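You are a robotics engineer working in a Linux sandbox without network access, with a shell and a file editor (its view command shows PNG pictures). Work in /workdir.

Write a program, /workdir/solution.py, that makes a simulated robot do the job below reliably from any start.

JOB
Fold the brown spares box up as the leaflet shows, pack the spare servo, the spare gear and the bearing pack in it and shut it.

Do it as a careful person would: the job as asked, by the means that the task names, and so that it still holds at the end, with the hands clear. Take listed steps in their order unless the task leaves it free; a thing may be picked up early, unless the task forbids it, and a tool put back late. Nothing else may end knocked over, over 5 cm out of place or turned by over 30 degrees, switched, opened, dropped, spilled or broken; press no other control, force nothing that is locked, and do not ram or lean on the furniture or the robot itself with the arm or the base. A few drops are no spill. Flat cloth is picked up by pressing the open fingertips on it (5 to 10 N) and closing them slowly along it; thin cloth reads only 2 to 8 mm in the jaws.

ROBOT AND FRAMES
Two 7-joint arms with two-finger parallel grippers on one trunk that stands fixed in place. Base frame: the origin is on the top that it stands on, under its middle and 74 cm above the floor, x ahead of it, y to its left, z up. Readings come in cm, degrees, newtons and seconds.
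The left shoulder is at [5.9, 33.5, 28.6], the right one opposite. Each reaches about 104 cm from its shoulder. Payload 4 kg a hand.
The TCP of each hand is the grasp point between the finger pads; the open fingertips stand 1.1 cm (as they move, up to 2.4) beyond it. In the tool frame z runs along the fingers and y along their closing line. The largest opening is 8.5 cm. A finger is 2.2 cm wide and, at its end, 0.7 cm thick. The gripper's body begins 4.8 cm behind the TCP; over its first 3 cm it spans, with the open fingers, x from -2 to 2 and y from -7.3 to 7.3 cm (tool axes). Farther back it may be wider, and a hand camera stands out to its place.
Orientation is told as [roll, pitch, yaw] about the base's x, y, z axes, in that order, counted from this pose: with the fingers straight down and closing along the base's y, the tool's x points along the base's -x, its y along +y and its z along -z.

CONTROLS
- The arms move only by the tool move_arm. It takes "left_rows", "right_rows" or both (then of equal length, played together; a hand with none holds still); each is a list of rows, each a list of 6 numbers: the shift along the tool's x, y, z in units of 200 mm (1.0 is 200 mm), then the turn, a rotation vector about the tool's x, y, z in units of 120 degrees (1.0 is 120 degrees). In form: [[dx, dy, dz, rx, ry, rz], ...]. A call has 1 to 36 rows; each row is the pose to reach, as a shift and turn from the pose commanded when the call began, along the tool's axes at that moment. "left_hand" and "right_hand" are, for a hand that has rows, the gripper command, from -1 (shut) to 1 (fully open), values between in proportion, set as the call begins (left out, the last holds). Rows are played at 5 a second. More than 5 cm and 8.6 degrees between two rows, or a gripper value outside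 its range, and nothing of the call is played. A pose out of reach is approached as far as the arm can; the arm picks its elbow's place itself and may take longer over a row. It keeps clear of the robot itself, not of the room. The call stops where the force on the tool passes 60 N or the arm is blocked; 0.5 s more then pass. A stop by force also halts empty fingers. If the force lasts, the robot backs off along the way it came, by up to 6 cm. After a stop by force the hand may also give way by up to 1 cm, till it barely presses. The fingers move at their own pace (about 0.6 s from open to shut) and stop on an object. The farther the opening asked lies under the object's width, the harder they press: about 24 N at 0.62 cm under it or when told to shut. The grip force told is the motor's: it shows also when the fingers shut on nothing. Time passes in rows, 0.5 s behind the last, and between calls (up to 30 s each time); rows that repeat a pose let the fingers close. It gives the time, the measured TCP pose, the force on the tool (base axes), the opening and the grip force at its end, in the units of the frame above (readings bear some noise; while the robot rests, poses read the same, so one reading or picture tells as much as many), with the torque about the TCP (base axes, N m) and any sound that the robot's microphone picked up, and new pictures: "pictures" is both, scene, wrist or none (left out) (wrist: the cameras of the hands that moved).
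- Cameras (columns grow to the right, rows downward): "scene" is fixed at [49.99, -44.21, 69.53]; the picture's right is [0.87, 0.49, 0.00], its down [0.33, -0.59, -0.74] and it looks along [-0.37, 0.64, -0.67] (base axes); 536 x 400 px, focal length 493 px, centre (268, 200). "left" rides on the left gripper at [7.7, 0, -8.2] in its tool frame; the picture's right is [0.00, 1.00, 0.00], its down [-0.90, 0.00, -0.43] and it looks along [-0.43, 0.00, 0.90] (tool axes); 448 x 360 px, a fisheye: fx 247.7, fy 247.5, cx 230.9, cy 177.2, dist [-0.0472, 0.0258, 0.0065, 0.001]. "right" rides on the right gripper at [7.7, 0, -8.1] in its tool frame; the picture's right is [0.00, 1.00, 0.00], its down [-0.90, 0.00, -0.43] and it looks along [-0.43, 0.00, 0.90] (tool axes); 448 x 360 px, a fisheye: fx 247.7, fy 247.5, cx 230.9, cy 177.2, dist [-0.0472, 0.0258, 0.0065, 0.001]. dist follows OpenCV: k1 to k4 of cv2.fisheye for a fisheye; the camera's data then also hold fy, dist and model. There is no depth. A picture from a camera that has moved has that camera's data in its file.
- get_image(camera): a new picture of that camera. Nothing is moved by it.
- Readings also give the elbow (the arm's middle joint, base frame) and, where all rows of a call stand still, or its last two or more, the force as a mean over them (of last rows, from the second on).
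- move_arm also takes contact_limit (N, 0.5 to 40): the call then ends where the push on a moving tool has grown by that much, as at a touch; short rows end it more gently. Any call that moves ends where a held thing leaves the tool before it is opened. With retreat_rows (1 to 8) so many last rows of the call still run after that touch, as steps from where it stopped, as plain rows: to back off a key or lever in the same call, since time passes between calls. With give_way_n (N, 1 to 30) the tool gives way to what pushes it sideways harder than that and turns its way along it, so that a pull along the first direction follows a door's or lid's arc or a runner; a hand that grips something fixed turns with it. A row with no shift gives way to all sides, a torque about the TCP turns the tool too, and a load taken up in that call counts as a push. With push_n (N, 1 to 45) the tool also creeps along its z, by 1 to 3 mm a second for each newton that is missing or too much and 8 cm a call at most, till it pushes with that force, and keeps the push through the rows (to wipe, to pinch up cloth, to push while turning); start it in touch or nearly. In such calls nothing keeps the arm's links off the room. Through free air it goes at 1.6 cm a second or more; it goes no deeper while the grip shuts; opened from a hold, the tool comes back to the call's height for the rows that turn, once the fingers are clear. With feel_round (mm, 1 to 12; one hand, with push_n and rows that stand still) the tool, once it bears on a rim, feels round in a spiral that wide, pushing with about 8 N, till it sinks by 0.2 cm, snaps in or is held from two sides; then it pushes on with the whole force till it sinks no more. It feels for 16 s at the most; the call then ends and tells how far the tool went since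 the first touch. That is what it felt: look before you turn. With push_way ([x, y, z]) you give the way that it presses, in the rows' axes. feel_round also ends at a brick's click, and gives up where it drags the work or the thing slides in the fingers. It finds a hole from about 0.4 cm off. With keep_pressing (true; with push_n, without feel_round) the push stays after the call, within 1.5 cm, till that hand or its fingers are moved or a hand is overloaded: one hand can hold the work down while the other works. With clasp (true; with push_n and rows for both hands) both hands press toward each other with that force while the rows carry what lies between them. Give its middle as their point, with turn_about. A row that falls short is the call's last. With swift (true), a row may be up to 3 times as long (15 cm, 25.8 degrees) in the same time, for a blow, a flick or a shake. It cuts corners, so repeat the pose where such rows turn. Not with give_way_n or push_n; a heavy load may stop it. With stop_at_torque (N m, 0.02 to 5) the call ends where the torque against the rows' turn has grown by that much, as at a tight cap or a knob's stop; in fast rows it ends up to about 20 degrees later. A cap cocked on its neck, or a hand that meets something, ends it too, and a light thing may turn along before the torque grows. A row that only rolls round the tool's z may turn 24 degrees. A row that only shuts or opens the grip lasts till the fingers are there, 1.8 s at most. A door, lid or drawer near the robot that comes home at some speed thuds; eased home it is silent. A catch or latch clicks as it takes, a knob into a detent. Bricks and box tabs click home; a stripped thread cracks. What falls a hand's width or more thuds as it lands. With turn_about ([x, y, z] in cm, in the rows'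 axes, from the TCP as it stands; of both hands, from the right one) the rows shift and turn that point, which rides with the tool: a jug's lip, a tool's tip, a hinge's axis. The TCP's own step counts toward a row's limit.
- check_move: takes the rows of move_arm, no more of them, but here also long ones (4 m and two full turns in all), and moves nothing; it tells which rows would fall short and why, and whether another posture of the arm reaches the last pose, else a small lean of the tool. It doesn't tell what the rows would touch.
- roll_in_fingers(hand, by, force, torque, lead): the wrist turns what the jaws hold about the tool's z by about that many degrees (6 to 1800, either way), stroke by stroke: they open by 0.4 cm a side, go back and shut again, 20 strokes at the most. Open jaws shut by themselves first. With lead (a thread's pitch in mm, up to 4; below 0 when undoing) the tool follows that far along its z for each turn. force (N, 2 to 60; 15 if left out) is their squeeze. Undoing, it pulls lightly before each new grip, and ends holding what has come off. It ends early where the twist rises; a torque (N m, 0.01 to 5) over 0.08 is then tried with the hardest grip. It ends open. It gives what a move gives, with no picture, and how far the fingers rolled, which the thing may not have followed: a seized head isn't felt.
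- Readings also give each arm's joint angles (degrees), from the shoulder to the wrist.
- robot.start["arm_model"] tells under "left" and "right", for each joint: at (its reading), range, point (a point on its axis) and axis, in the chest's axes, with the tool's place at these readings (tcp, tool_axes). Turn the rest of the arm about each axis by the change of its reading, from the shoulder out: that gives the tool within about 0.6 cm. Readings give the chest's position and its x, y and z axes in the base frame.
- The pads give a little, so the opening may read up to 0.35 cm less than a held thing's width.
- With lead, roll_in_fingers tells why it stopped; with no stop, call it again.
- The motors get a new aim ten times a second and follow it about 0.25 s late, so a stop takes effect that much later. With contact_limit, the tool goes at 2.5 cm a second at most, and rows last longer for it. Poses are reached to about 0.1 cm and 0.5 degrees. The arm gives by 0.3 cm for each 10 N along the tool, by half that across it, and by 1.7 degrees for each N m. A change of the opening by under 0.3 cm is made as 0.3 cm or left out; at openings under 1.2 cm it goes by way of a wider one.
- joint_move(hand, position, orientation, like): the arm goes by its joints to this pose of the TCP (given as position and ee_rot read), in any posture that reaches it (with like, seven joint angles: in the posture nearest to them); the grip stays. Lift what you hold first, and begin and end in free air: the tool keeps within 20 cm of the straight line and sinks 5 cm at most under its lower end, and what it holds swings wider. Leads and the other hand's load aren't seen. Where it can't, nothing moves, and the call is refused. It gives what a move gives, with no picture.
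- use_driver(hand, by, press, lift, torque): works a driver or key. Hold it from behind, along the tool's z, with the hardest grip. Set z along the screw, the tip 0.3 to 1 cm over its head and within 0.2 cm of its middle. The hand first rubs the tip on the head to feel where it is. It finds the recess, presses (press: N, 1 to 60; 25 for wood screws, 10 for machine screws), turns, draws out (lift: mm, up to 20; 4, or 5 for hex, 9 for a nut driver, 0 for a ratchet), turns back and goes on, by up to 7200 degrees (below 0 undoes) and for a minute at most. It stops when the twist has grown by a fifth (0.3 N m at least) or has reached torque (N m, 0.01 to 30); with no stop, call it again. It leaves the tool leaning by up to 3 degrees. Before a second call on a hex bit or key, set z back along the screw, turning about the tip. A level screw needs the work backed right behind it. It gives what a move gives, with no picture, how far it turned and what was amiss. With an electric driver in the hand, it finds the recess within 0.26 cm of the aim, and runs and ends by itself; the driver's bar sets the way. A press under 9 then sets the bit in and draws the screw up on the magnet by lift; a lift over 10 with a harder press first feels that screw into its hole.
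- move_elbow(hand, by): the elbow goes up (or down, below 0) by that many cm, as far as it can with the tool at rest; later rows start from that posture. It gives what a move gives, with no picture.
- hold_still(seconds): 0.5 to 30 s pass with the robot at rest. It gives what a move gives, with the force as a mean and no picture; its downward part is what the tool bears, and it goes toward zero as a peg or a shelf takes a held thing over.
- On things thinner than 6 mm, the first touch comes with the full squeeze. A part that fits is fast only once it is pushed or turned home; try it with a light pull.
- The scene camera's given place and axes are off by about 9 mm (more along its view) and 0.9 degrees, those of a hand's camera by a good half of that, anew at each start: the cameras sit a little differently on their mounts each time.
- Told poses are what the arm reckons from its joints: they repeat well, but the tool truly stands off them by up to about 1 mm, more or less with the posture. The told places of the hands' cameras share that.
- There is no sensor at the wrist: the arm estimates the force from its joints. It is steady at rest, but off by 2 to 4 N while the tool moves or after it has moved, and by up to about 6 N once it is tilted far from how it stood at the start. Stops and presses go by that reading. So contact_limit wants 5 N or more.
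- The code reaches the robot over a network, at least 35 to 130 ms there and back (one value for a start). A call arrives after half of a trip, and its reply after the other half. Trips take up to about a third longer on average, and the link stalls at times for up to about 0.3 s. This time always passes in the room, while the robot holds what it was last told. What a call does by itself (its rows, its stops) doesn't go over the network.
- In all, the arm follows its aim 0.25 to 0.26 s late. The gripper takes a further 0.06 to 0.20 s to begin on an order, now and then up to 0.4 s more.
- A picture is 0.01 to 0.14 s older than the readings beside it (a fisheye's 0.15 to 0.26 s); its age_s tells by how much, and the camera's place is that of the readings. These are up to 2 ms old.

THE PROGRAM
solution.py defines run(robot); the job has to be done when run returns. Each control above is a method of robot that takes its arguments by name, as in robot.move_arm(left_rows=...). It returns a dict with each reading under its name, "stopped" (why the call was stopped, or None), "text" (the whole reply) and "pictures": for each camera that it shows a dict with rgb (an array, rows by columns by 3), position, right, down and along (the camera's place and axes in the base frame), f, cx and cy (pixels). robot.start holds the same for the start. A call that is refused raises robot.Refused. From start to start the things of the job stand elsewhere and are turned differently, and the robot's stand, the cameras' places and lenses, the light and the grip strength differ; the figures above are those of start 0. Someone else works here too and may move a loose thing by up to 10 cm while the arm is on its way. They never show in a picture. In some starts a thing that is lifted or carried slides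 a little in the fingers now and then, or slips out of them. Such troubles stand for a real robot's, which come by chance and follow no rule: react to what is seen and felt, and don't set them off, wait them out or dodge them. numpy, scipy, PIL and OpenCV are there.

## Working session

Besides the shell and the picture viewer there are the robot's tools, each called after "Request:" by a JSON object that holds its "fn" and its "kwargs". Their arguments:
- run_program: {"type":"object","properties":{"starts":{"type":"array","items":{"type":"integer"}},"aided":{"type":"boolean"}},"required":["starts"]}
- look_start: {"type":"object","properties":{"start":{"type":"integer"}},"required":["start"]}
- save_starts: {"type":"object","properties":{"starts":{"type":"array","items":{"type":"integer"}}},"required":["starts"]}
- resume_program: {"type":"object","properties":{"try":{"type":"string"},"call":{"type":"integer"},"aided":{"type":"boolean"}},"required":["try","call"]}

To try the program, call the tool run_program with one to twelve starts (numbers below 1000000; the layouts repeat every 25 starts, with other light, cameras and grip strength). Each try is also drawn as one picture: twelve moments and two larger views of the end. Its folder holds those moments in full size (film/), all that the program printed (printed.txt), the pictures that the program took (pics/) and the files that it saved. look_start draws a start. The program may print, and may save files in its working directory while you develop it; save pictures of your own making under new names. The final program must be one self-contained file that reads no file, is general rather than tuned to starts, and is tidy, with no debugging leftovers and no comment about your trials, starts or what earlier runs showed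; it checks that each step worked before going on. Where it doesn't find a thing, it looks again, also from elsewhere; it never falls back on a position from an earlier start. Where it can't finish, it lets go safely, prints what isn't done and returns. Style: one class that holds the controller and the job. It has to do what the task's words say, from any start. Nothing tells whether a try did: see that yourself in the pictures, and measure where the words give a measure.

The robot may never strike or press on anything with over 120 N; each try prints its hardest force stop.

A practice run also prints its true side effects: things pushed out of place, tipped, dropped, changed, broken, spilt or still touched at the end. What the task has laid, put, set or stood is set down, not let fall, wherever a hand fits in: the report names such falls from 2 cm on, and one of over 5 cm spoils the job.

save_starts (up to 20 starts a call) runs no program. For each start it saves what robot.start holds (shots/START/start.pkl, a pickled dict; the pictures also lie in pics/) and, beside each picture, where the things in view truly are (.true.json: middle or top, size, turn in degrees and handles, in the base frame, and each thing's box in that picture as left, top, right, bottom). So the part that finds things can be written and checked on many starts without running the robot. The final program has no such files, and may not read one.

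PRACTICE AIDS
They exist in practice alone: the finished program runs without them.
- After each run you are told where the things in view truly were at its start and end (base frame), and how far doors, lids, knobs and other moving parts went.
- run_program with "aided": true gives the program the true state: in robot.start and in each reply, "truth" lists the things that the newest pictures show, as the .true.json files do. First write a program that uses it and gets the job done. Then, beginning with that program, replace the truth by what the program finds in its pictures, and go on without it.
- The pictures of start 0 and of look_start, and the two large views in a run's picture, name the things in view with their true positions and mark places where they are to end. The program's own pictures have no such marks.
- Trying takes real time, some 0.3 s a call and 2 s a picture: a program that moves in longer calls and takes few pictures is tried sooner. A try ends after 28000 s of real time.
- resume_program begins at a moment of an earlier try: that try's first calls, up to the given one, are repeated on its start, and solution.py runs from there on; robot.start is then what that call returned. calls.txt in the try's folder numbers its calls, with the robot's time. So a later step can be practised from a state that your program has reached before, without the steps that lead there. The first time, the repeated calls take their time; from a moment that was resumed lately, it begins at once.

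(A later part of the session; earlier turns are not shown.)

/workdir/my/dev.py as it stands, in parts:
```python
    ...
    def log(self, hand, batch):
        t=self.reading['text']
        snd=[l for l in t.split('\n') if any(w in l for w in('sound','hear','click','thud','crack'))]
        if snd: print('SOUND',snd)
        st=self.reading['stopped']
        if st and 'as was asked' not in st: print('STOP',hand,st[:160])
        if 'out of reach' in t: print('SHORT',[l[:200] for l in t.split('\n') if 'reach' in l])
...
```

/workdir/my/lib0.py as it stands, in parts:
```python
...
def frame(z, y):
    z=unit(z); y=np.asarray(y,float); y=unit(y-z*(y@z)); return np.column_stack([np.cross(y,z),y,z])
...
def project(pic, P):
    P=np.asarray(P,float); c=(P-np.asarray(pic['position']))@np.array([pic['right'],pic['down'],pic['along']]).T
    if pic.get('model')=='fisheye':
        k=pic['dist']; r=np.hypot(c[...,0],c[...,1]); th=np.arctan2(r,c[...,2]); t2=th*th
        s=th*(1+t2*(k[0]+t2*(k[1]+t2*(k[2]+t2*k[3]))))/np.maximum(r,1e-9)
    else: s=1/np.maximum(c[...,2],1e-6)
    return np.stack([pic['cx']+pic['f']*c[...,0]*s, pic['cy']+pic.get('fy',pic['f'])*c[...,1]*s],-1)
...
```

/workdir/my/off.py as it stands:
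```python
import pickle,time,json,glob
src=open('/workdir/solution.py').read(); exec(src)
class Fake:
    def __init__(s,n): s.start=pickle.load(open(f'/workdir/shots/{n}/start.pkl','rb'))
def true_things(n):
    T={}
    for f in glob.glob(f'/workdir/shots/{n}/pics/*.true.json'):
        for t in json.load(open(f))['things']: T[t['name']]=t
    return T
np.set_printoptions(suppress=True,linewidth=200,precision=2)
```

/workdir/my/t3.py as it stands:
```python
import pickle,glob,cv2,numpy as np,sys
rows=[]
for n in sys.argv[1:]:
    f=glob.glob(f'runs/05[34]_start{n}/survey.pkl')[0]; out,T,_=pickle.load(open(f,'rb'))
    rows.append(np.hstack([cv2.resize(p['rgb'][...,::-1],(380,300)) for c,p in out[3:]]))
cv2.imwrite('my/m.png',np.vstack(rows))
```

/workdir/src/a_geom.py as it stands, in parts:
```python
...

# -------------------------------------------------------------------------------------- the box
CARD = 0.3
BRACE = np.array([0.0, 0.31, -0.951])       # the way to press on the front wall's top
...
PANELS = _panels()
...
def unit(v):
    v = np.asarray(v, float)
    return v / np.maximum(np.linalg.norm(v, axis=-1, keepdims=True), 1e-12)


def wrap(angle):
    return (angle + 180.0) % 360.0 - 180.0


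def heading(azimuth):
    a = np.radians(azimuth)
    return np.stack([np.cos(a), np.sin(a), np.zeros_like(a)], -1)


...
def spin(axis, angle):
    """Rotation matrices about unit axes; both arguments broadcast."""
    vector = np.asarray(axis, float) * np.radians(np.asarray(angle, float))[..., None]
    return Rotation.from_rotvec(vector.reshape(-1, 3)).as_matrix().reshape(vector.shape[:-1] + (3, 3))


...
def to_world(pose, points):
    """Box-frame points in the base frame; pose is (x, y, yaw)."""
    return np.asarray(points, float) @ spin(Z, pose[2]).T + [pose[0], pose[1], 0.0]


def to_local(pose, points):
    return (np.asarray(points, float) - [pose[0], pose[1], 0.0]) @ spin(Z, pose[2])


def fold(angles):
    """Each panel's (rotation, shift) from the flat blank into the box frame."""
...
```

View /workdir/my/m.png

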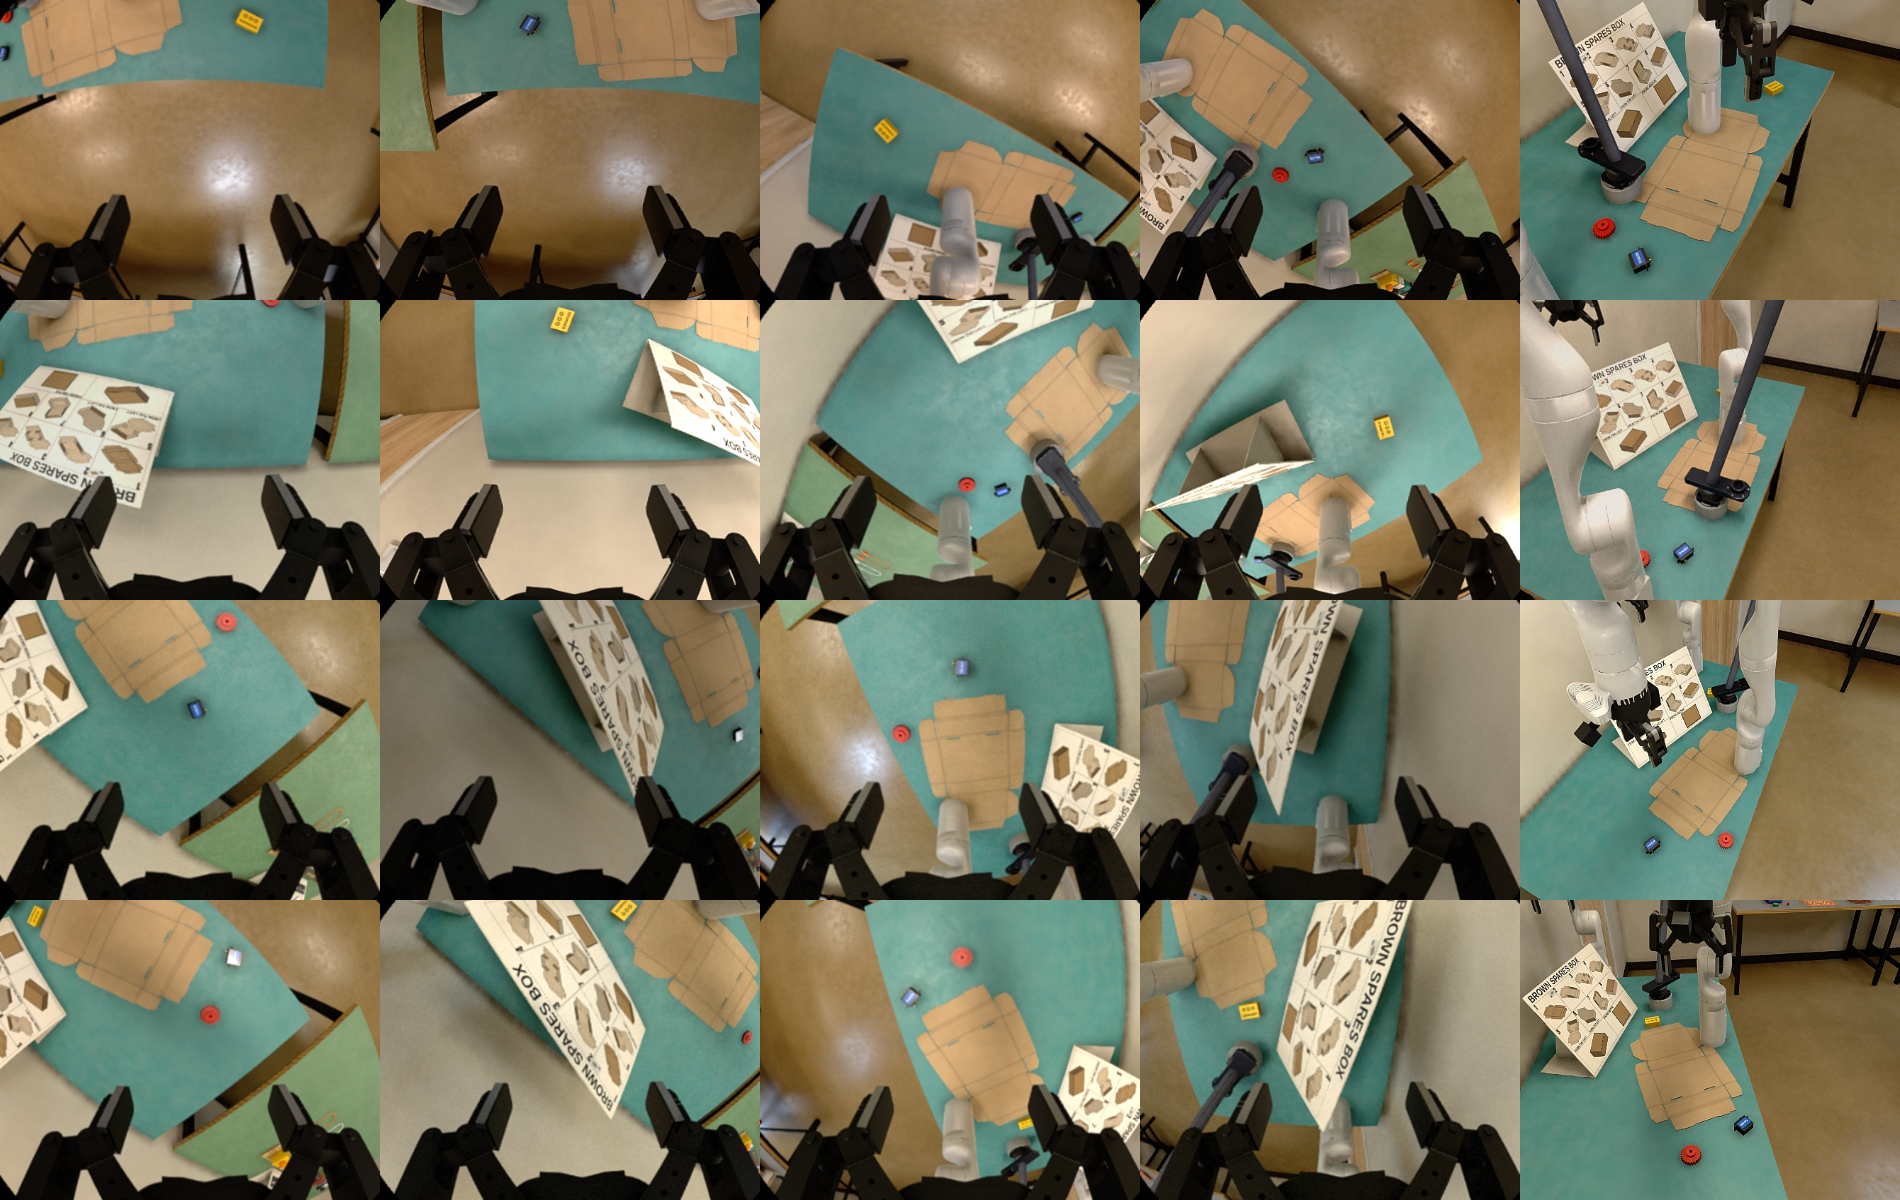

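```bash
cd /workdir; cat > my/t4.py <<'EOF'
exec(open('my/off.py').read()); exec(open('my/lib0.py').read().split('class Base')[0])
import glob
st={}
for f in sorted(glob.glob('runs/05[34]_start*/survey.pkl')):
    out,T,_=pickle.load(open(f,'rb'))
    for c,p in out:
        im=cv2.GaussianBlur(p['rgb'].astype(np.float32),(0,0),0.8)
        B=T['brown spares box']; pose=[*B['centre'][:2],B['yaw']]
        P={'card':to_world(pose,[3,3,0.3]),'lid':to_world(pose,[3,19,0.3])}
        for k in('spare servo','spare gear','bearing pack'):
            P[k]=to_world([*T[k]['centre'][:2],T[k]['yaw']],[1.4,0.,2.0]) if k in T else np.zeros(3)
        P['table']=to_world(pose,[0,36,0])
        if 'box leaflet' in T:
            L=T['box leaflet']; P['leaf']=to_world([*L['centre'][:2],L['yaw']],[19.5,-9.65+0.729*10,10.])
        for k,q in P.items():
            u,v=project(p,q)
            if 5<u<im.shape[1]-5 and 5<v<im.shape[0]*0.6: st.setdefault(k,[]).append(im[int(v+.5),int(u+.5)])
    print(f,[k for k in('spare servo','spare gear','bearing pack','box leaflet') if k not in T],end='; ')
for k,v in st.items():
    v=np.array(v); s=v.sum(1); R,G,B=v.T/s
    print('\n',k,len(v)); 
    for n,x in(('sum',s),('R-G',R-G),('G-B',G-B)): print('  ',n,np.percentile(x,[3,10,25,50,75,90,97]))
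print(T['box leaflet'],T['spare servo'],T['spare gear'],T['bearing pack'])
EOF
python my/t4.py; python - <<'EOF'
import cv2,glob,numpy as np,pickle
exec(open('/workdir/my/lib0.py').read().split('class Base')[0])
ims=[]
for n in (0,2,5,7,8,10,14,16,22,23,3,4):
    out,T,_=pickle.load(open(glob.glob(f'/workdir/runs/05[34]_start{n}/survey.pkl')[0],'rb'))
    best=None
    for c,p in out:
        q=np.array(T['spare servo']['centre']); u,v=project(p,q); sc=p['f']/np.linalg.norm(q-p['position'])
        if 30<u<p['rgb'].shape[1]-30 and 30<v<(220 if c!='scene' else 370) and(best is None or sc>best[0]): best=(sc,u,v,p)
    if best: sc,u,v,p=best; ims.append(cv2.resize(p['rgb'][int(v)-28:int(v)+28,int(u)-28:int(u)+28,::-1],(280,280),interpolation=cv2.INTER_CUBIC))
while len(ims)%6: ims.append(ims[0]*0)
cv2.imwrite('/workdir/my/m.png',np.vstack([np.hstack(ims[i:i+6]) for i in range(0,len(ims),6)]))
EOF
```

```text
runs/053_start0/survey.pkl ['box leaflet']; runs/053_start1/survey.pkl []; runs/053_start10/survey.pkl []; runs/053_start11/survey.pkl []; runs/053_start2/survey.pkl []; runs/053_start3/survey.pkl ['box leaflet']; runs/053_start4/survey.pkl ['box leaflet']; runs/053_start5/survey.pkl []; runs/053_start6/survey.pkl []; runs/053_start7/survey.pkl ['box leaflet']; runs/053_start8/survey.pkl ['box leaflet']; runs/053_start9/survey.pkl ['box leaflet']; runs/054_start14/survey.pkl []; runs/054_start16/survey.pkl []; runs/054_start22/survey.pkl ['box leaflet']; runs/054_start23/survey.pkl []; 
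 card 74
   sum [376.15 385.26 398.84 446.96 475.22 499.94 532.85]
   R-G [0.03 0.07 0.07 0.08 0.08 0.1  0.1 ]
   G-B [0.05 0.09 0.1  0.1  0.11 0.11 0.12]

 lid 75
   sum [146.22 318.21 382.17 414.79 457.19 504.77 515.09]
   R-G [0.01 0.03 0.07 0.08 0.08 0.1  0.1 ]
   G-B [0.02 0.05 0.09 0.1  0.11 0.11 0.12]

 bearing pack 58
   sum [ 66.86 305.07 353.65 399.92 443.65 503.05 524.66]
   R-G [-0.    0.03  0.09  0.1   0.12  0.13  0.14]
   G-B [-0.01  0.04  0.27  0.33  0.35  0.38  0.41]

 table 63
   sum [239.84 269.58 289.71 331.94 393.34 425.56 450.39]
   R-G [-0.18 -0.16 -0.16 -0.14 -0.1   0.01  0.05]
   G-B [0.01 0.02 0.02 0.03 0.04 0.1  0.23]

 spare servo 56
   sum [ 13.36 167.27 244.11 305.74 396.   471.52 671.35]
   R-G [-0.15 -0.12 -0.11 -0.08 -0.05 -0.01  0.01]
   G-B [-0.2  -0.17 -0.13 -0.07 -0.01  0.03  0.06]

 leaf 46
   sum [173.84 301.47 358.07 430.02 565.48 657.91 698.12]
   R-G [0.   0.01 0.02 0.04 0.06 0.09 0.11]
   G-B [0.02 0.03 0.04 0.05 0.1  0.13 0.14]

 spare gear 54
   sum [139.01 191.16 266.52 296.67 358.2  374.89 462.15]
   R-G [-0.13  0.02  0.3   0.38  0.48  0.6   0.68]
   G-B [0.03 0.04 0.04 0.05 0.06 0.07 0.08]
{'name': 'box leaflet', 'centre': [41.9, 5.5, 13.3], 'size': [42.0, 19.3, 26.5], 'yaw': -88.0, 'tilt': 0, 'foot_top_z': [0.0, 26.5]} {'name': 'spare servo', 'centre': [17.4, 42.6, 1.0], 'size': [5.4, 4.2, 2.0], 'yaw': 40.0, 'tilt': 0, 'foot_top_z': [0.0, 2.0]} {'name': 'spare gear', 'centre': [15.3, 54.2, 1.0], 'size': [5.1, 5.1, 2.0], 'yaw': 120.0, 'tilt': 0, 'foot_top_z': [0.0, 2.0]} {'name': 'bearing pack', 'centre': [25.0, -17.1, 1.1], 'size': [5.6, 4.0, 2.1], 'yaw': 173.0, 'tilt': 0, 'foot_top_z': [0.0, 2.1]}
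```

View /workdir/my/m.png

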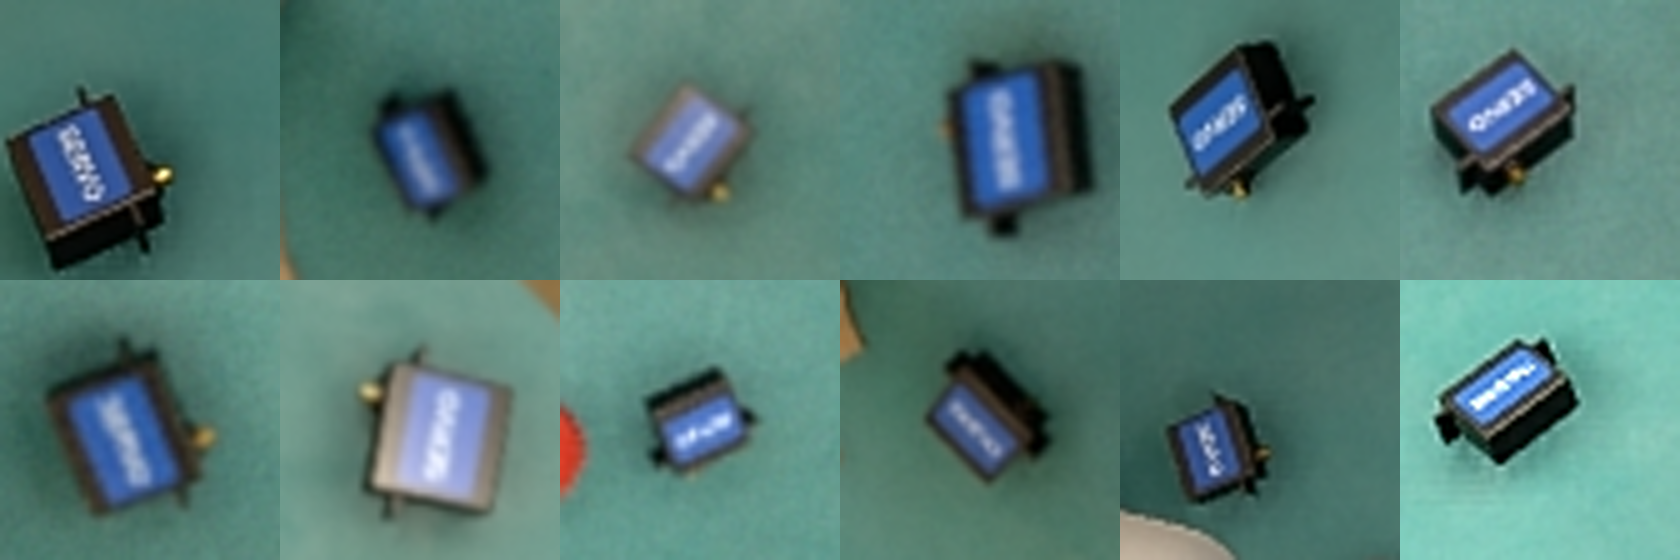

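```bash
cd /workdir; cat > src/b_vision.py <<'EOF'


# --------------------------------------------------------------------------------------- vision
def make_view(camera, picture):
    """A picture with its camera's data and its pixels sorted by colour."""
    rgb = cv2.GaussianBlur(picture["rgb"].astype(np.float32), (0, 0), 0.7)
    red, green, blue = np.moveaxis(rgb, -1, 0)
    light = red + green + blue + 20.0
    warm, yellow = (red - green) / light, (green - blue) / light
    colours = {"table": (warm < -0.04) & (yellow > -0.02) & (yellow < 0.075) & (light > 70),
               "card": (warm > 0.035) & (warm < 0.17) & (yellow > 0.06) & (yellow < 0.19) & (light > 90),
               "paper": (warm > -0.02) & (warm < 0.12) & (yellow > 0.0) & (yellow < 0.18) & (light > 200),
               "spare servo": (yellow < -0.035) & (warm < 0.01) & (light > 110),
               "spare gear": (warm > 0.2) & (yellow < 0.12) & (light > 70),
               "bearing pack": (yellow > 0.21) & (warm > 0.02) & (warm < 0.25) & (light > 110)}
    return SimpleNamespace(
        camera=camera, colours=colours, redness=red - green, shade=np.log(light), size=np.array(light.shape[::-1]),
        position=np.array(picture["position"], float), axes=np.array([picture[k] for k in ("right", "down", "along")]),
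        focal=np.array([picture["f"], picture.get("fy", picture["f"])]), centre=np.array([picture["cx"], picture["cy"]]),
        dist=np.array(picture["dist"]) if picture.get("model") == "fisheye" else None, mount=np.zeros(6))


def camera_frame(view):
    """The camera's place and axes, with the error of its mount taken out."""
    return view.position + view.mount[:3] @ view.axes, Rotation.from_rotvec(view.mount[3:], degrees=True).as_matrix() @ view.axes


def lens_stretch(dist, angle):
    return 1.0 + angle ** 2 * np.polyval(dist[::-1], angle ** 2)


def project(view, points):
    position, axes = camera_frame(view)
    local = (points - position) @ axes.T
    if view.dist is None:
        scale = 1.0 / np.maximum(local[..., 2], 1e-3)
    else:
        radius = np.maximum(np.hypot(local[..., 0], local[..., 1]), 1e-9)
        angle = np.minimum(np.arctan2(radius, local[..., 2]), 1.4)
        scale = angle * lens_stretch(view.dist, angle) / radius
    return view.centre + view.focal * local[..., :2] * scale[..., None]


def unproject(view, pixels, height):
    """Where the rays of pixels meet a level plane; far away if they do not."""
    position, axes = camera_frame(view)
    flat = (pixels - view.centre) / view.focal
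    depth = np.ones(flat.shape[:-1])
    if view.dist is not None:
        angle = radius = np.maximum(np.linalg.norm(flat, axis=-1), 1e-9)
        for _ in range(5):
            angle = radius / lens_stretch(view.dist, angle)
        depth = radius / np.tan(angle)
    rays = np.concatenate([flat, depth[..., None]], -1) @ axes
    return position + rays * ((height - position[2]) / np.minimum(rays[..., 2], -1e-3))[..., None]


def sample(image, pixels):
    """An image's values at pixels; zero outside it."""
    pixels = np.clip(pixels, -9.0, 9e3)
    return map_coordinates(image.astype(np.float32), [pixels[..., 1], pixels[..., 0]], order=1)


def inside(polygon, points):
    """How far points lie inside a convex, anticlockwise polygon."""
    along = unit(np.roll(polygon, -1, 0) - polygon)
    offset = points[..., None, :2] - polygon
    return (along[:, 0] * offset[..., 1] - along[:, 1] * offset[..., 0]).min(-1)


def find_table(views):
    """The corners of the table top, anticlockwise."""
    bare = np.zeros(GROUND.shape[:2], np.uint8)
    for view in views:
        seen = cv2.erode(view.colours["table"].astype(np.uint8), np.ones((3, 3), np.uint8))
        near = np.linalg.norm(GROUND - view.position, axis=-1) < 2.5 * view.position[2]
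        bare |= (sample(seen, project(view, GROUND)) > 0.9) & near
    count, labels, stats, _ = cv2.connectedComponentsWithStats(cv2.morphologyEx(bare, cv2.MORPH_OPEN, np.ones((5, 5), np.uint8)))
    large = [n for n in range(1, count) if stats[n, cv2.CC_STAT_AREA] > 200]
    if not large:
        return None
    corners = cv2.boxPoints(cv2.minAreaRect(GROUND[np.isin(labels, large)][:, :2].astype(np.float32))).astype(float)
    return corners if inside(corners, corners.mean(0)) > 0 else corners[::-1]


def search(views, evidence, points, weights, allowed, yaws):
    """Slide a set of weighted points over the table.  Returns the pose where the evidence is best."""
    rows, columns = np.nonzero(allowed)
    low, high = np.array([rows.min(), columns.min()]), np.array([rows.max(), columns.max()]) + 1
    reach = int(np.linalg.norm(points[:, :2], axis=1).max()) + 2
    ground = GROUND[0, 0] + np.stack(np.meshgrid(*[np.arange(a - reach, b + reach) for a, b in zip(low, high)], [0.0],
                                                 indexing="ij"), -1)[:, :, 0]
    levels = np.round(points[:, 2])
    maps = {z: sum(sample(image, project(view, ground + z * Z)) for view, image in zip(views, evidence))
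            for z in np.unique(levels)}
    barred = np.where(allowed[low[0]:high[0], low[1]:high[1]], 0.0, -np.inf).astype(np.float32)
    best = (-np.inf, None)
    for yaw in yaws:
        score = barred.copy()
        for (i, j), z, weight in zip(np.round(points @ spin(Z, yaw).T)[:, :2].astype(int) + reach, levels, weights):
            score += np.float32(weight) * maps[z][i:i + score.shape[0], j:j + score.shape[1]]
        cell = np.unravel_index(np.argmax(score), score.shape)
        if score[cell] > best[0]:
            best = (score[cell], np.array([*GROUND[tuple(low + cell)][:2], yaw]))
    return best[1]


def find_leaflet(views, table):
    """The easel's pose: its face must show paper, and the table must show round it."""
    face = [(x, -9.65 + 0.729 * z, z) for x in np.linspace(-20, 20, 9) for z in (1, 4, 10, 18, 25)]
    beside = [(x, -9.65 + 0.729 * z, z) for x in (-22.5, 22.5) for z in (1, 4, 10, 18)]
    before = [(x, -11.0, 0) for x in np.linspace(-20, 20, 9)]
    evidence = [view.colours["paper"] * 0.5 + (view.colours["paper"] & ~view.colours["card"]) * 0.5
                - view.colours["table"] * 2.0 for view in views]
    weights = [1.0] * len(face) + [-0.5] * len(beside + before)
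    return search(views, evidence, np.array(face + beside + before), weights, inside(table, GROUND) > 8, range(-180, 180, 4))


def outline_points(spacing):
    """Points round every panel of the flat blank: name -> (points, outward directions)."""
    found = {}
    for name, (_, _, _, outline) in PANELS.items():
        corners = np.array([[x, y, 0.0] for x, y in outline])
        sense = np.sign(cv2.contourArea(corners[:, :2].astype(np.float32), oriented=True))
        points, outward = [], []
        for a, b in zip(corners, np.roll(corners, -1, 0)):
            length = np.linalg.norm(b - a)
            for t in np.linspace(0.5, length - 0.5, int(length / spacing) + 1) / length if length > 1.5 else ():
                points.append(a + t * (b - a)), outward.append(sense * np.cross(unit(b - a), Z))
        found[name] = (np.array(points), np.array(outward))
    return found


RIM = outline_points(0.8)
RIM_PANEL = np.concatenate([[n] * len(points) for n, (points, _) in enumerate(RIM.values())])
RIM_POINT, RIM_OUTWARD = (np.concatenate(part) for part in zip(*RIM.values()))


def folded(pose, angles, panels, points):
    """Points of the flat blank, each on the panel of that number, in the base frame."""
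    rotations, shifts = (np.array(part) for part in zip(*fold(angles).values()))
    return to_world(pose, np.einsum("nij,...nj->...ni", rotations[panels], points) + shifts[panels])


def search_box(views, table, angles, near=None):
    """The box's rough pose, anywhere on the table or within some way of a pose."""
    points = folded((0, 0, 0), angles, RIM_PANEL[::2], RIM_POINT[::2] - 0.7 * RIM_OUTWARD[::2])
    evidence = []
    for view in views:
        pixels = np.stack(np.meshgrid(*map(np.arange, view.size)), -1)
        evidence.append((view.colours["card"] & (inside(table, unproject(view, pixels, 0.0)) > 0)) - 2.0 * view.colours["table"])
    allowed, yaws = inside(table, GROUND) > 2, np.arange(-180.0, 180.0, 4.0)
    if near is not None:
        allowed &= np.linalg.norm(GROUND[..., :2] - near[:2], axis=-1) < 16
        yaws = near[2] + np.arange(-45.0, 46.0, 3.0)
    return search(views, evidence, points, np.ones(len(points)), allowed, yaws)


def silhouette(view, pose, angles):
    """The box's edges that this view shows against the background: panels, flat points, pixels, normals."""
    faces = np.array([0.0, CARD])[:, None, None] * Z
    edge, within, ahead = (project(view, folded(pose, angles, RIM_PANEL, RIM_POINT + step + faces))
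                           for step in (0.0, -0.3 * RIM_OUTWARD, 0.1 * np.cross(Z, RIM_OUTWARD)))
    normals = unit((ahead - edge)[0, :, ::-1] * [1, -1])
    normals *= np.sign(((edge - within)[0] * normals).sum(-1))[:, None]
    upper = ((edge[1] - edge[0]) * normals).sum(-1) > 0
    pixels = np.where(upper[:, None], edge[1], edge[0])
    mask = np.zeros(view.size[::-1], np.uint8)
    for n, (_, _, _, outline) in enumerate(PANELS.values()):
        corners = np.array([[x, y, CARD / 2] for x, y in outline])
        loop = np.linspace(corners, np.roll(corners, -1, 0), 6, axis=1).reshape(-1, 3)
        loop = project(view, folded(pose, angles, np.full(len(loop), n), loop))
        cv2.fillPoly(mask, [np.round(np.clip(loop, -2e3, 2e3) * 8).astype(np.int32)], 1, shift=3)
    covered = sample(mask, pixels + np.array([2.0, 3.5, 5.0])[:, None, None] * normals).max(0) > 0.5
    keep = ~covered & (pixels > 4).all(-1) & (pixels < view.size - 5).all(-1)
    return RIM_PANEL[keep], (RIM_POINT + upper[:, None] * CARD * Z)[keep], pixels[keep], normals[keep]


def match_edges(view, pose, angles, reach):
    """Look along each silhouette normal, within reach cm, for the step from card to table.

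    Returns the edges for which one was found, with the pixels found, and how many edges are
    at odds with the picture: they have the table on both sides or nowhere near.
    """
    panels, points, pixels, normals = silhouette(view, pose, angles)
    scale = view.focal[0] / np.linalg.norm(folded(pose, angles, panels, points) - view.position, axis=-1)
    span = np.maximum(reach * scale, 2.0)
    steps = np.arange(-np.ceil(span.max(initial=2.0)) - 4, np.ceil(span.max(initial=2.0)) + 4.1, 0.5)
    line = pixels[:, None] + steps[:, None] * normals[:, None]
    redness, card, table = (sample(image, line) for image in (view.redness, view.colours["card"], view.colours["table"]))
    slope = np.roll(redness, 2, 1) - np.roll(redness, -2, 1)
    valid = (np.roll(card, 6, 1) > 0.5) & (np.roll(table, -6, 1) > 0.5) & (np.abs(steps) <= span[:, None])
    valid &= (slope >= np.roll(slope, 1, 1)) & (slope >= np.roll(slope, -1, 1)) & (slope > 6)
    at = np.argmin(np.where(valid, np.abs(steps), 1e3), axis=1)
    found, rows = valid.any(1), np.arange(len(at))
    before, peak, after = (slope[rows, (at + k) % len(steps)] for k in (-1, 0, 1))
    offset = steps[at] + 0.25 * (before - after) / np.minimum(before - 2 * peak + after, -1e-6)
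    middle = len(steps) // 2
    missing = ~found & (table[:, middle - 8:middle - 3].min(1) > 0.5)
    return (panels[found], points[found], (pixels + offset[:, None] * normals)[found], normals[found]), panels[missing]


def fit_box(views, pose, angles, free, reaches=(1.5, 0.8, 0.4, 0.3), tune=False):
    """Fit the box's pose and its free creases (name -> how far each may be off) to the views' edges.

    With tune, the errors of the cameras' mounts are fitted too, and left in the views.
    """
    cameras = sorted({view.camera for view in views}) if tune else []
    start = np.concatenate([pose, [angles.get(name, 0.0) for name in free], np.zeros(6 * len(cameras))])
    leeway = np.concatenate([[5.0, 5.0, 15.0], list(free.values()), *(MOUNT_ERROR[camera] for camera in cameras)])

    def unpack(values):
        for view in views if tune else ():
            view.mount = values[3 + len(free):].reshape(-1, 6)[cameras.index(view.camera)]
        return values[:3], {**angles, **dict(zip(free, values[3:]))}

    def errors(values):
        state = unpack(values)
        edges = [((project(view, folded(*state, panels, points)) - pixels) * normals).sum(-1)
                 for view, ((panels, points, pixels, normals), _) in zip(views, matches)]
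        return np.concatenate([*edges, 2.0 * (values - start) / leeway])

    values = start
    for reach in reaches:
        matches = [match_edges(view, *unpack(values), reach) for view in views]
        result = least_squares(errors, values, loss="soft_l1", f_scale=max(0.7, 3.0 * reach), x_scale=leeway, max_nfev=8)
        values = result.x
    pose, angles = unpack(values)
    doubt = 2.0 * np.sqrt(np.diag(np.linalg.inv(result.jac.T @ result.jac)))
    found = np.bincount(np.concatenate([edges[0] for edges, _ in matches]), minlength=len(PANELS))
    missing = np.bincount(np.concatenate([panels for _, panels in matches]), minlength=len(PANELS))
    return SimpleNamespace(pose=pose, angles=angles, found=dict(zip(PANELS, found)), missing=dict(zip(PANELS, missing)),
                           doubt=dict(zip(["x", "y", "yaw", *free], doubt)), error=np.median(np.abs(result.fun)))


def item_corners(name):
    """The corners of the coloured part of an item."""
    length, width, heights = ITEMS[name].patch
    if name == "spare gear":
        ring = heading(np.arange(0.0, 360.0, 15.0)) * length / 2
    else:
        ring = np.array([[x * length / 2, y * width / 2, 0.0] for x in (-1, 1) for y in (-1, 1)])
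    return np.concatenate([ring + z * Z for z in heights])


def find_item(views, name, table):
    """An item's pose from the view that shows it best, and how good that is in cm; None if none does."""
    directions, corners = heading(np.arange(0.0, 360.0, 15.0))[:, :2], item_corners(name)
    length, width, heights = ITEMS[name].patch
    best = None
    for view in views:
        mask = cv2.morphologyEx(view.colours[name].astype(np.uint8), cv2.MORPH_CLOSE, np.ones((3, 3), np.uint8))
        for contour in cv2.findContours(mask, cv2.RETR_EXTERNAL, cv2.CHAIN_APPROX_NONE)[0]:
            pixels = contour[:, 0].astype(float)
            top = unproject(view, pixels, heights[-1])
            area = cv2.contourArea(cv2.convexHull(top[:, :2].astype(np.float32))) / (length * width)
            if not 0.3 < area < 3.0 or inside(table, top.mean(0)) < -1 or pixels.min() < 1 or (pixels > view.size - 2).any():
                continue
            extent = (pixels @ directions.T).max(0) + 0.4
            scale = view.focal[0] / np.linalg.norm(top.mean(0) - view.position)
            result = min((least_squares(lambda p: (project(view, to_world(p, corners)) @ directions.T).max(0) - extent,
                                        [*top.mean(0)[:2], yaw], x_scale=[1, 1, 20], max_nfev=15) for yaw in (0, 60, 120)),
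                         key=lambda r: r.cost)
            doubt = (np.sqrt(np.mean(result.fun ** 2)) + (1.5 if view.camera == "scene" else 0.8)) / scale
            if doubt - 1.5 / scale < 0.25 and (best is None or doubt < best[1]):
                best = (result.x, doubt)
    return best
EOF
python - <<'EOF'
s=open('/workdir/src/a_geom.py').read()
s=s.replace('''import cv2
import numpy as np
from scipy.optimize''','''from types import SimpleNamespace

import cv2
import numpy as np
from scipy.ndimage import map_coordinates
from scipy.optimize''')
s=s.replace('''# -------------------------------------------------------------------------------------- the box
''','''# How far a camera may sit off its told place and axes.
MOUNT_ERROR = {"scene": [0.7, 0.7, 1.2, 0.7, 0.7, 0.7], "left": [0.35] * 6, "right": [0.35] * 6}
# The level of the table top, in cells of 1 cm.
GROUND = np.stack(np.meshgrid(np.arange(-70.0, 110.0), np.arange(-110.0, 110.0), [0.0], indexing="ij"), -1)[:, :, 0]

# ------------------------------------------------------------------------------------ the items
# patch: length, width and heights of the coloured part; width: across the jaws.
ITEMS = {"spare servo": SimpleNamespace(patch=(3.6, 2.2, [2.0]), width=3.7),
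         "spare gear": SimpleNamespace(patch=(5.0, 5.0, [0.0, 1.2]), width=5.0),
         "bearing pack": SimpleNamespace(patch=(5.6, 4.0, [0.0, 2.1]), width=4.0)}

# -------------------------------------------------------------------------------------- the box
''')
open('/workdir/src/a_geom.py','w').write(s)
EOF
cat > my/mk.sh <<'EOF'
cd /workdir; cat src/a_geom.py src/b_vision.py src/b_moves.py src/c_ctrl.py src/d_*.py my/dev.py my/$1.py > solution.py; python -m py_compile solution.py
EOF
sh my/mk.sh e38
cat > my/t5.py <<'EOF'
exec(open('my/off.py').read())
W={}
for f in sorted(glob.glob('runs/05[34]_start*/survey.pkl')):
    n=int(f.split('start')[1].split('/')[0])
    out,T,_=pickle.load(open(f,'rb')); t0=time.time()
    V=[make_view(c,p) for c,p in out]
    table=find_table(V); t1=time.time(); L=find_leaflet(V,table); t2=time.time(); p=search_box(V,table,{}); t3=time.time()
    F=fit_box(V,p,{},{},tune=True); t4=time.time()
    tp=lambda k:np.array([*T[k]['centre'][:2],T[k]['yaw']]) if k in T else np.full(3,np.nan)
    d=lambda a,k:np.array([*(a-tp(k))[:2],wrap(a[2]-tp(k)[2])])
    s=''
    for k in ITEMS:
        r=find_item(V,k,table)
        if r is None: s+=' None'
        else:
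            e=to_local(tp(k),[*r[0][:2],0])[:2]; s+=f' {e} {wrap(2*(r[0][2]-tp(k)[2]))/2:.0f} ({r[1]:.2f})'
    print(n,np.linalg.norm(table-np.roll(table,1,0),axis=1)[:2].round(),'L',L,d(L,'box leaflet'),'B',d(F.pose,'brown spares box'),round(F.error,2),sum(F.found.values()),sum(F.missing.values()),s,np.diff([t0,t1,t2,t3,t4,time.time()]).round(1) if n==0 else '')
    W[n]=dict(table=table,leaflet=L,pose=F.pose,items={k:tp(k) for k in ITEMS})
pickle.dump(W,open('my/world.pkl','wb'))
EOF
python my/t5.py
```

```text
0 [126.  71.] L [-19.  25.  96.] [nan nan nan] B [-0.04  0.21 -0.27] 0.15 1001 0  [-0.24 -0.15] -4 (0.26) [-0.03 -0.36] -49 (0.30) [-0.19  0.12] 1 (0.41) [0.1 0.1 0.5 1.9 0.2]
1 [124.  71.] L [ 47. -18. -88.] [ 0.4 -0.2 -3. ] B [0.07 0.02 0.33] 0.18 926 0  [-0.18 -0.22] 3 (0.44) [ 0.02 -0.  ] -25 (0.41) [0.07 0.02] 2 (0.51) 
10 [127.  72.] L [  41.  -25. -104.] [ 2.  -1.7  3. ] B [-0.01 -0.03 -0.34] 0.15 744 0  [ 0.   -0.26] -1 (0.42) [ 0.1  -0.01] -47 (0.46) [ 0.2  -0.12] 0 (0.53) 
11 [126.  72.] L [  44.    1. -104.] [ 0.5 -0.6 -1. ] B [  1.63 -12.6  176.45] 0.58 504 131  [ 0.09 -0.22] 1 (0.21) [-0.16 -0.28] -55 (0.40) [-0.08 -0.19] 2 (0.51) 
2 [128.  72.] L [  44.   16. -100.] [0.3 0.8 3. ] B [-0.08  0.07  0.05] 0.14 937 0  [ 0.06 -0.31] -13 (0.39) [-0.14  0.22] -35 (0.28) [-0.02  0.11] -1 (0.49) 
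3 [126.  73.] L [-18.  30.  92.] [nan nan nan] B [0.08 0.14 0.12] 0.15 1004 0  [0.39 0.1 ] 4 (0.44) [-0.19  0.25] -70 (0.35) [-0.01  0.1 ] -0 (0.53) 
4 [125.  76.] L [-14. -30. -92.] [nan nan nan] B [  4.26  12.4  178.83] 0.55 414 33  [ 0.33 -0.47] 2 (0.29) [-0.28 -0.14] -58 (0.55) [0.16 0.01] 0 (0.35) 
5 [124.  70.] L [ 50. -18. -92.] [0.  0.7 1. ] B [ 0.08 -0.01 -0.09] 0.17 940 0  [ 0.3  -0.28] -0 (0.29) [-0.06 -0.01] -66 (0.44) None 
6 [ 82. 194.] L [ 44. -12. -80.] [ 0.3 -0.5 -5. ] B [ -3.88 -12.62 176.29] 0.63 398 65  [-0.37  0.51] 3 (0.27) [0.9  0.84] -72 (0.48) [ 0.92 -0.44] 1 (0.56) 
7 [126.  69.] L [-21.  17.  76.] [nan nan nan] B [ 0.11 -0.13 -0.38] 0.16 875 0  [-0.04 -0.32] -0 (0.26) [-0.    0.01] 29 (0.34) [ 0.17 -0.17] -2 (0.44) 
8 [125.  71.] L [-12.  30.  84.] [nan nan nan] B [-0.1  -0.05  0.47] 0.15 1138 0  [-0.12 -0.24] 5 (0.28) [ 0.04 -0.06] 13 (0.22) [ 0.14 -0.14] 3 (0.48) 
9 [125.  72.] L [ -7. -23. -16.] [nan nan nan] B [0.07 0.16 0.16] 0.17 941 0  [ 0.23 -0.25] 0 (0.19) [0.08 0.23] 79 (0.37) [-0.13 -0.12] -1 (0.51) 
14 [125.  71.] L [  32.    2. -156.] [ 0.5 -0.3 -1. ] B [ 0.17  0.18 -0.69] 0.17 947 0  [ 0.12 -0.26] 1 (0.20) [-0.02  0.18] -15 (0.43) None 
16 [124.  72.] L [  33.   -3. -152.] [ 1.4  0.4 -2. ] B [ -6.78 -10.64 176.71] 0.83 528 105  [-0.41  0.04] 1 (0.34) [-0.36  0.01] -16 (0.38) [ 0.21 -0.42] -4 (0.56) 
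22 [124.  73.] L [-11. -31.  92.] [nan nan nan] B [-0.06 -0.08  0.02] 0.16 1078 0  [ 0.08 -0.3 ] -2 (0.34) [-0.08 -0.09] 19 (0.35) [0.1  0.03] -1 (0.42) 
23 [123.  71.] L [ 42.   5. -88.] [ 0.1 -0.5  0. ] B [-0.03  0.01  0.42] 0.14 922 0  [ 0.   -0.23] 2 (0.25) [-0.06  0.03] -57 (0.25) [-0.06 -0.13] 2 (0.35) 
```

```bash
cd /workdir; python my/t3.py 4 9 6 5
```

```text
(no output)
```

View /workdir/my/m.png

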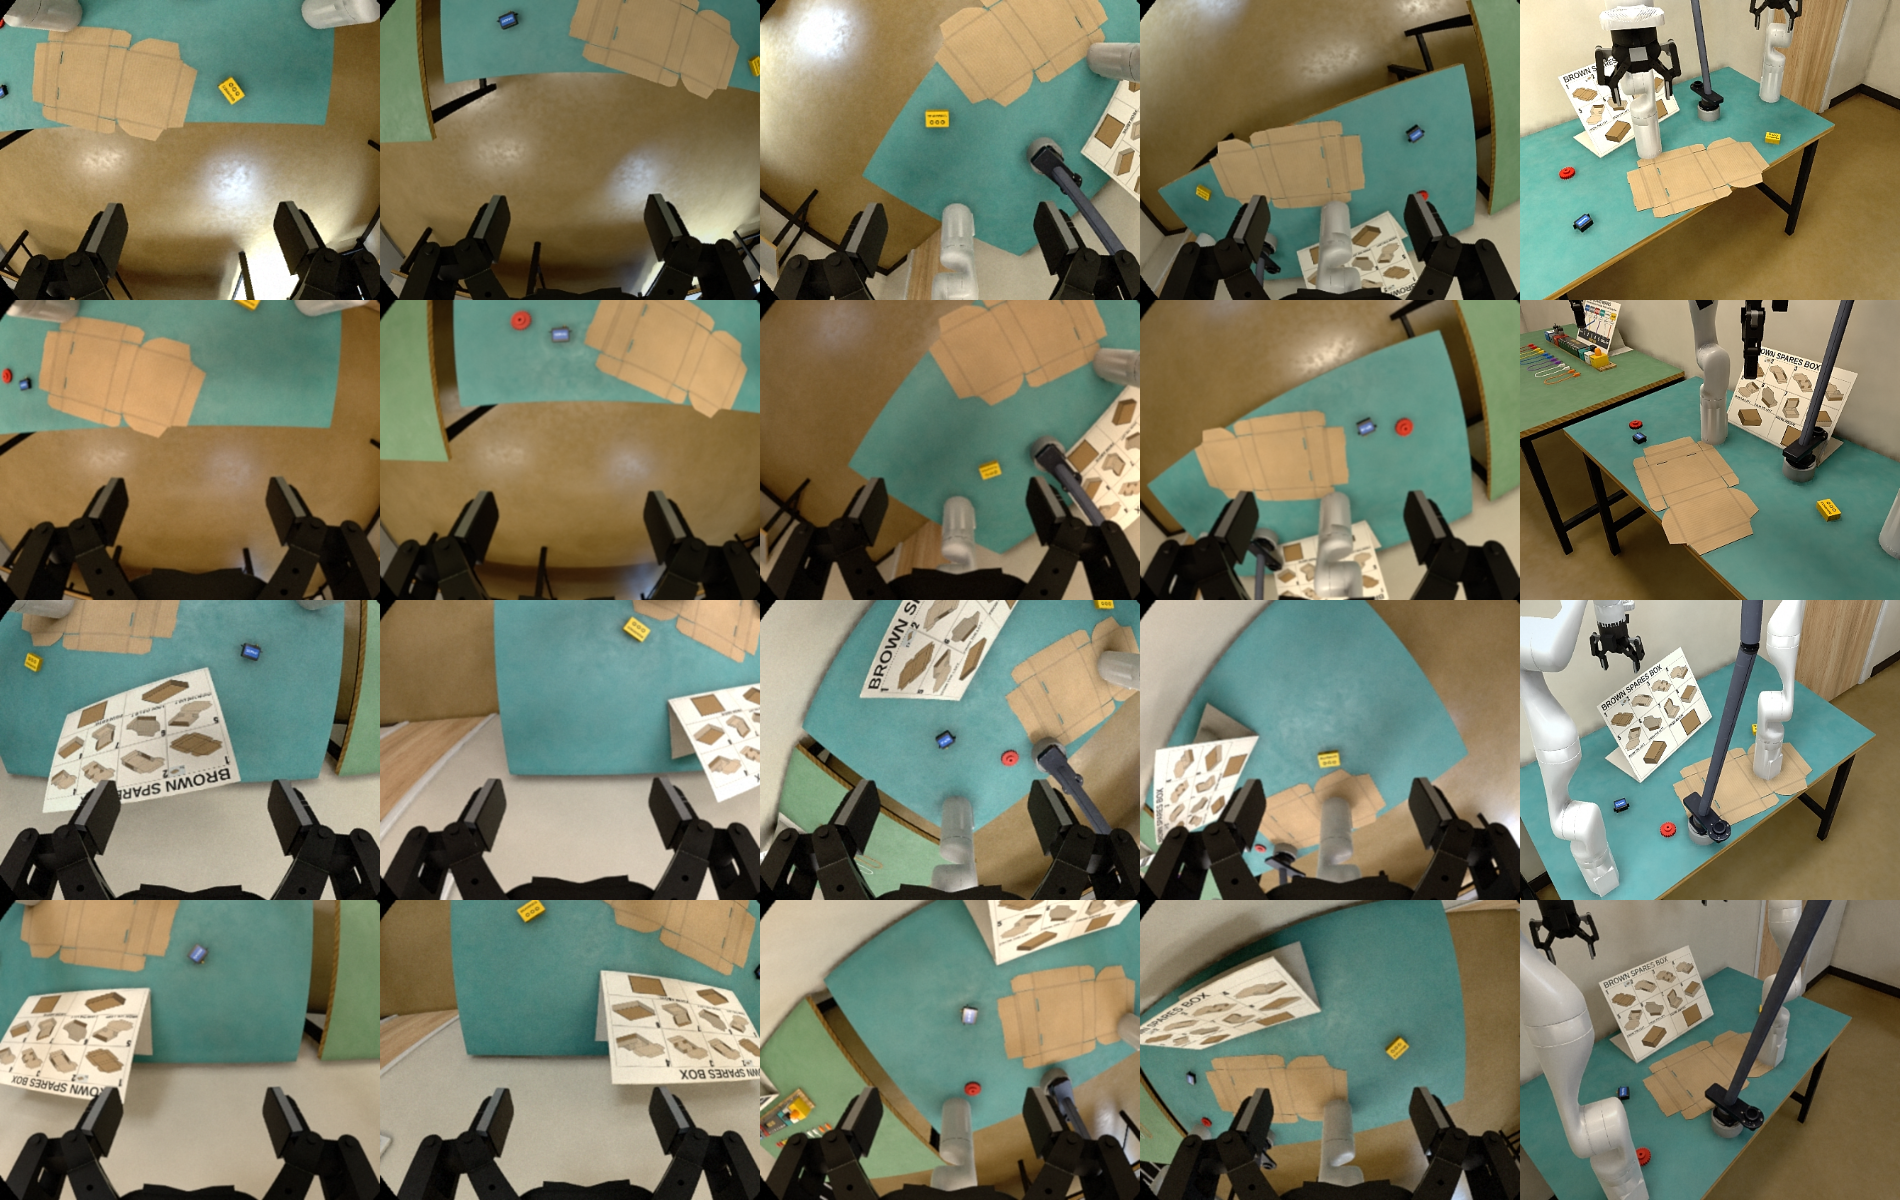

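```bash
cd /workdir; cat > my/t6.py <<'EOF'
exec(open('my/off.py').read())
np.set_printoptions(precision=3)
for f in sorted(glob.glob('runs/05[34]_start*/survey.pkl')):
    n=int(f.split('start')[1].split('/')[0])
    out,T,_=pickle.load(open(f,'rb')); s=''
    for cam in('scene','left','right'):
        px=[];cd=[]
        for c,p in out:
            if c!=cam: continue
            V=make_view(c,p); px.append(p['rgb'][V.colours['table']])
            B=T['brown spares box']; q=project(V,to_world([*B['centre'][:2],B['yaw']],[[x,y,0.3] for x in range(-8,9,2) for y in range(-16,28,2)]))
            ok=sample(V.colours['table']*0+1,q)>0.99; cd.append(p['rgb'][q[ok,1].astype(int),q[ok,0].astype(int)])
        for a in(px,cd):
            m=np.median(np.concatenate(a),0); l=m.sum()+20; s+=f' {(m[0]-m[1])/l:6.3f} {(m[1]-m[2])/l:6.3f} {l:4.0f},'
        s+=' |'
    print(n,s)
out,T,_=pickle.load(open('runs/053_start5/survey.pkl','rb'))
ims=[]
for c,p in out[3:7]:
    V=make_view(c,p); im=np.zeros_like(p['rgb'])
    for k,col in(('paper',(255,255,255)),('table',(128,128,0)),('card',(80,140,200)),('spare servo',(255,0,0)),('spare gear',(0,0,255)),('bearing pack',(0,255,255))): im[V.colours[k]]=col
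    ims.append(im)
cv2.imwrite('my/m.png',np.hstack(ims))
EOF
python my/t6.py
```

```text
0  -0.145  0.031  318,  0.076  0.099  433, | -0.116  0.023  344,  0.094  0.098  459, | -0.108  0.036  332,  0.092  0.102  403, |
1  -0.130  0.036  308,  0.086  0.091  405, | -0.134  0.029  314,  0.071  0.100  422, | -0.117  0.038  290,  0.099  0.099  404, |
10  -0.122  0.030  369,  0.060  0.069  368, | -0.115  0.020  409,  0.066  0.080  490, | -0.106  0.026  426,  0.081  0.087  574, |
11  -0.137  0.033  366,  0.070  0.096  450, | -0.125  0.033  359,  0.065  0.094  418, | -0.120  0.031  291,  0.075  0.100  371, |
2  -0.137  0.034  322,  0.085  0.099  413, | -0.132  0.036  364,  0.059  0.082  427, | -0.140  0.023  301,  0.073  0.096  395, |
3  -0.145  0.035  289,  0.079  0.097  406, | -0.132  0.017  357,  0.069  0.088  467, | -0.115  0.024  373,  0.077  0.092  469, |
4  -0.145  0.033  491,  0.066  0.101  573, | -0.142  0.034  351,  0.067  0.100  486, | -0.132  0.031  355,  0.060  0.101  397, |
5  -0.144  0.027  299,  0.071  0.096  386, | -0.121  0.034  355,  0.079  0.096  480, | -0.131  0.028  351,  0.072  0.098  458, |
6  -0.145  0.002  428,  0.029  0.068  529, | -0.125  0.013  400,  0.053  0.072  488, | -0.118  0.007  407,  0.066  0.071  548, |
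7  -0.158  0.031  292,  0.065  0.099  385, | -0.139  0.017  352,  0.063  0.091  428, | -0.125  0.028  361,  0.077  0.093  454, |
8  -0.148  0.038  290,  0.076  0.107  383, | -0.130  0.034  355,  0.073  0.102  451, | -0.131  0.034  352,  0.068  0.107  412, |
9  -0.134  0.039  337,  0.080  0.102  460, | -0.116  0.049  344,  0.095  0.108  461, | -0.115  0.040  399,  0.079  0.104  491, |
14  -0.150  0.035  374,  0.069  0.106  433, | -0.133  0.036  384,  0.077  0.104  443, | -0.116  0.028  285,  0.070  0.101  357, |
16  -0.129  0.047  364,  0.080  0.113  400, | -0.120  0.036  391,  0.084  0.106  442, | -0.118  0.035  397,  0.074  0.106  432, |
22  -0.125  0.047  360,  0.093  0.104  453, | -0.126  0.022  412,  0.075  0.091  519, | -0.118  0.027  442,  0.074  0.093  538, |
23  -0.114  0.060  334,  0.100  0.118  420, | -0.118  0.048  331,  0.047  0.083  387, | -0.116  0.049  344,  0.100  0.111  450, |
```

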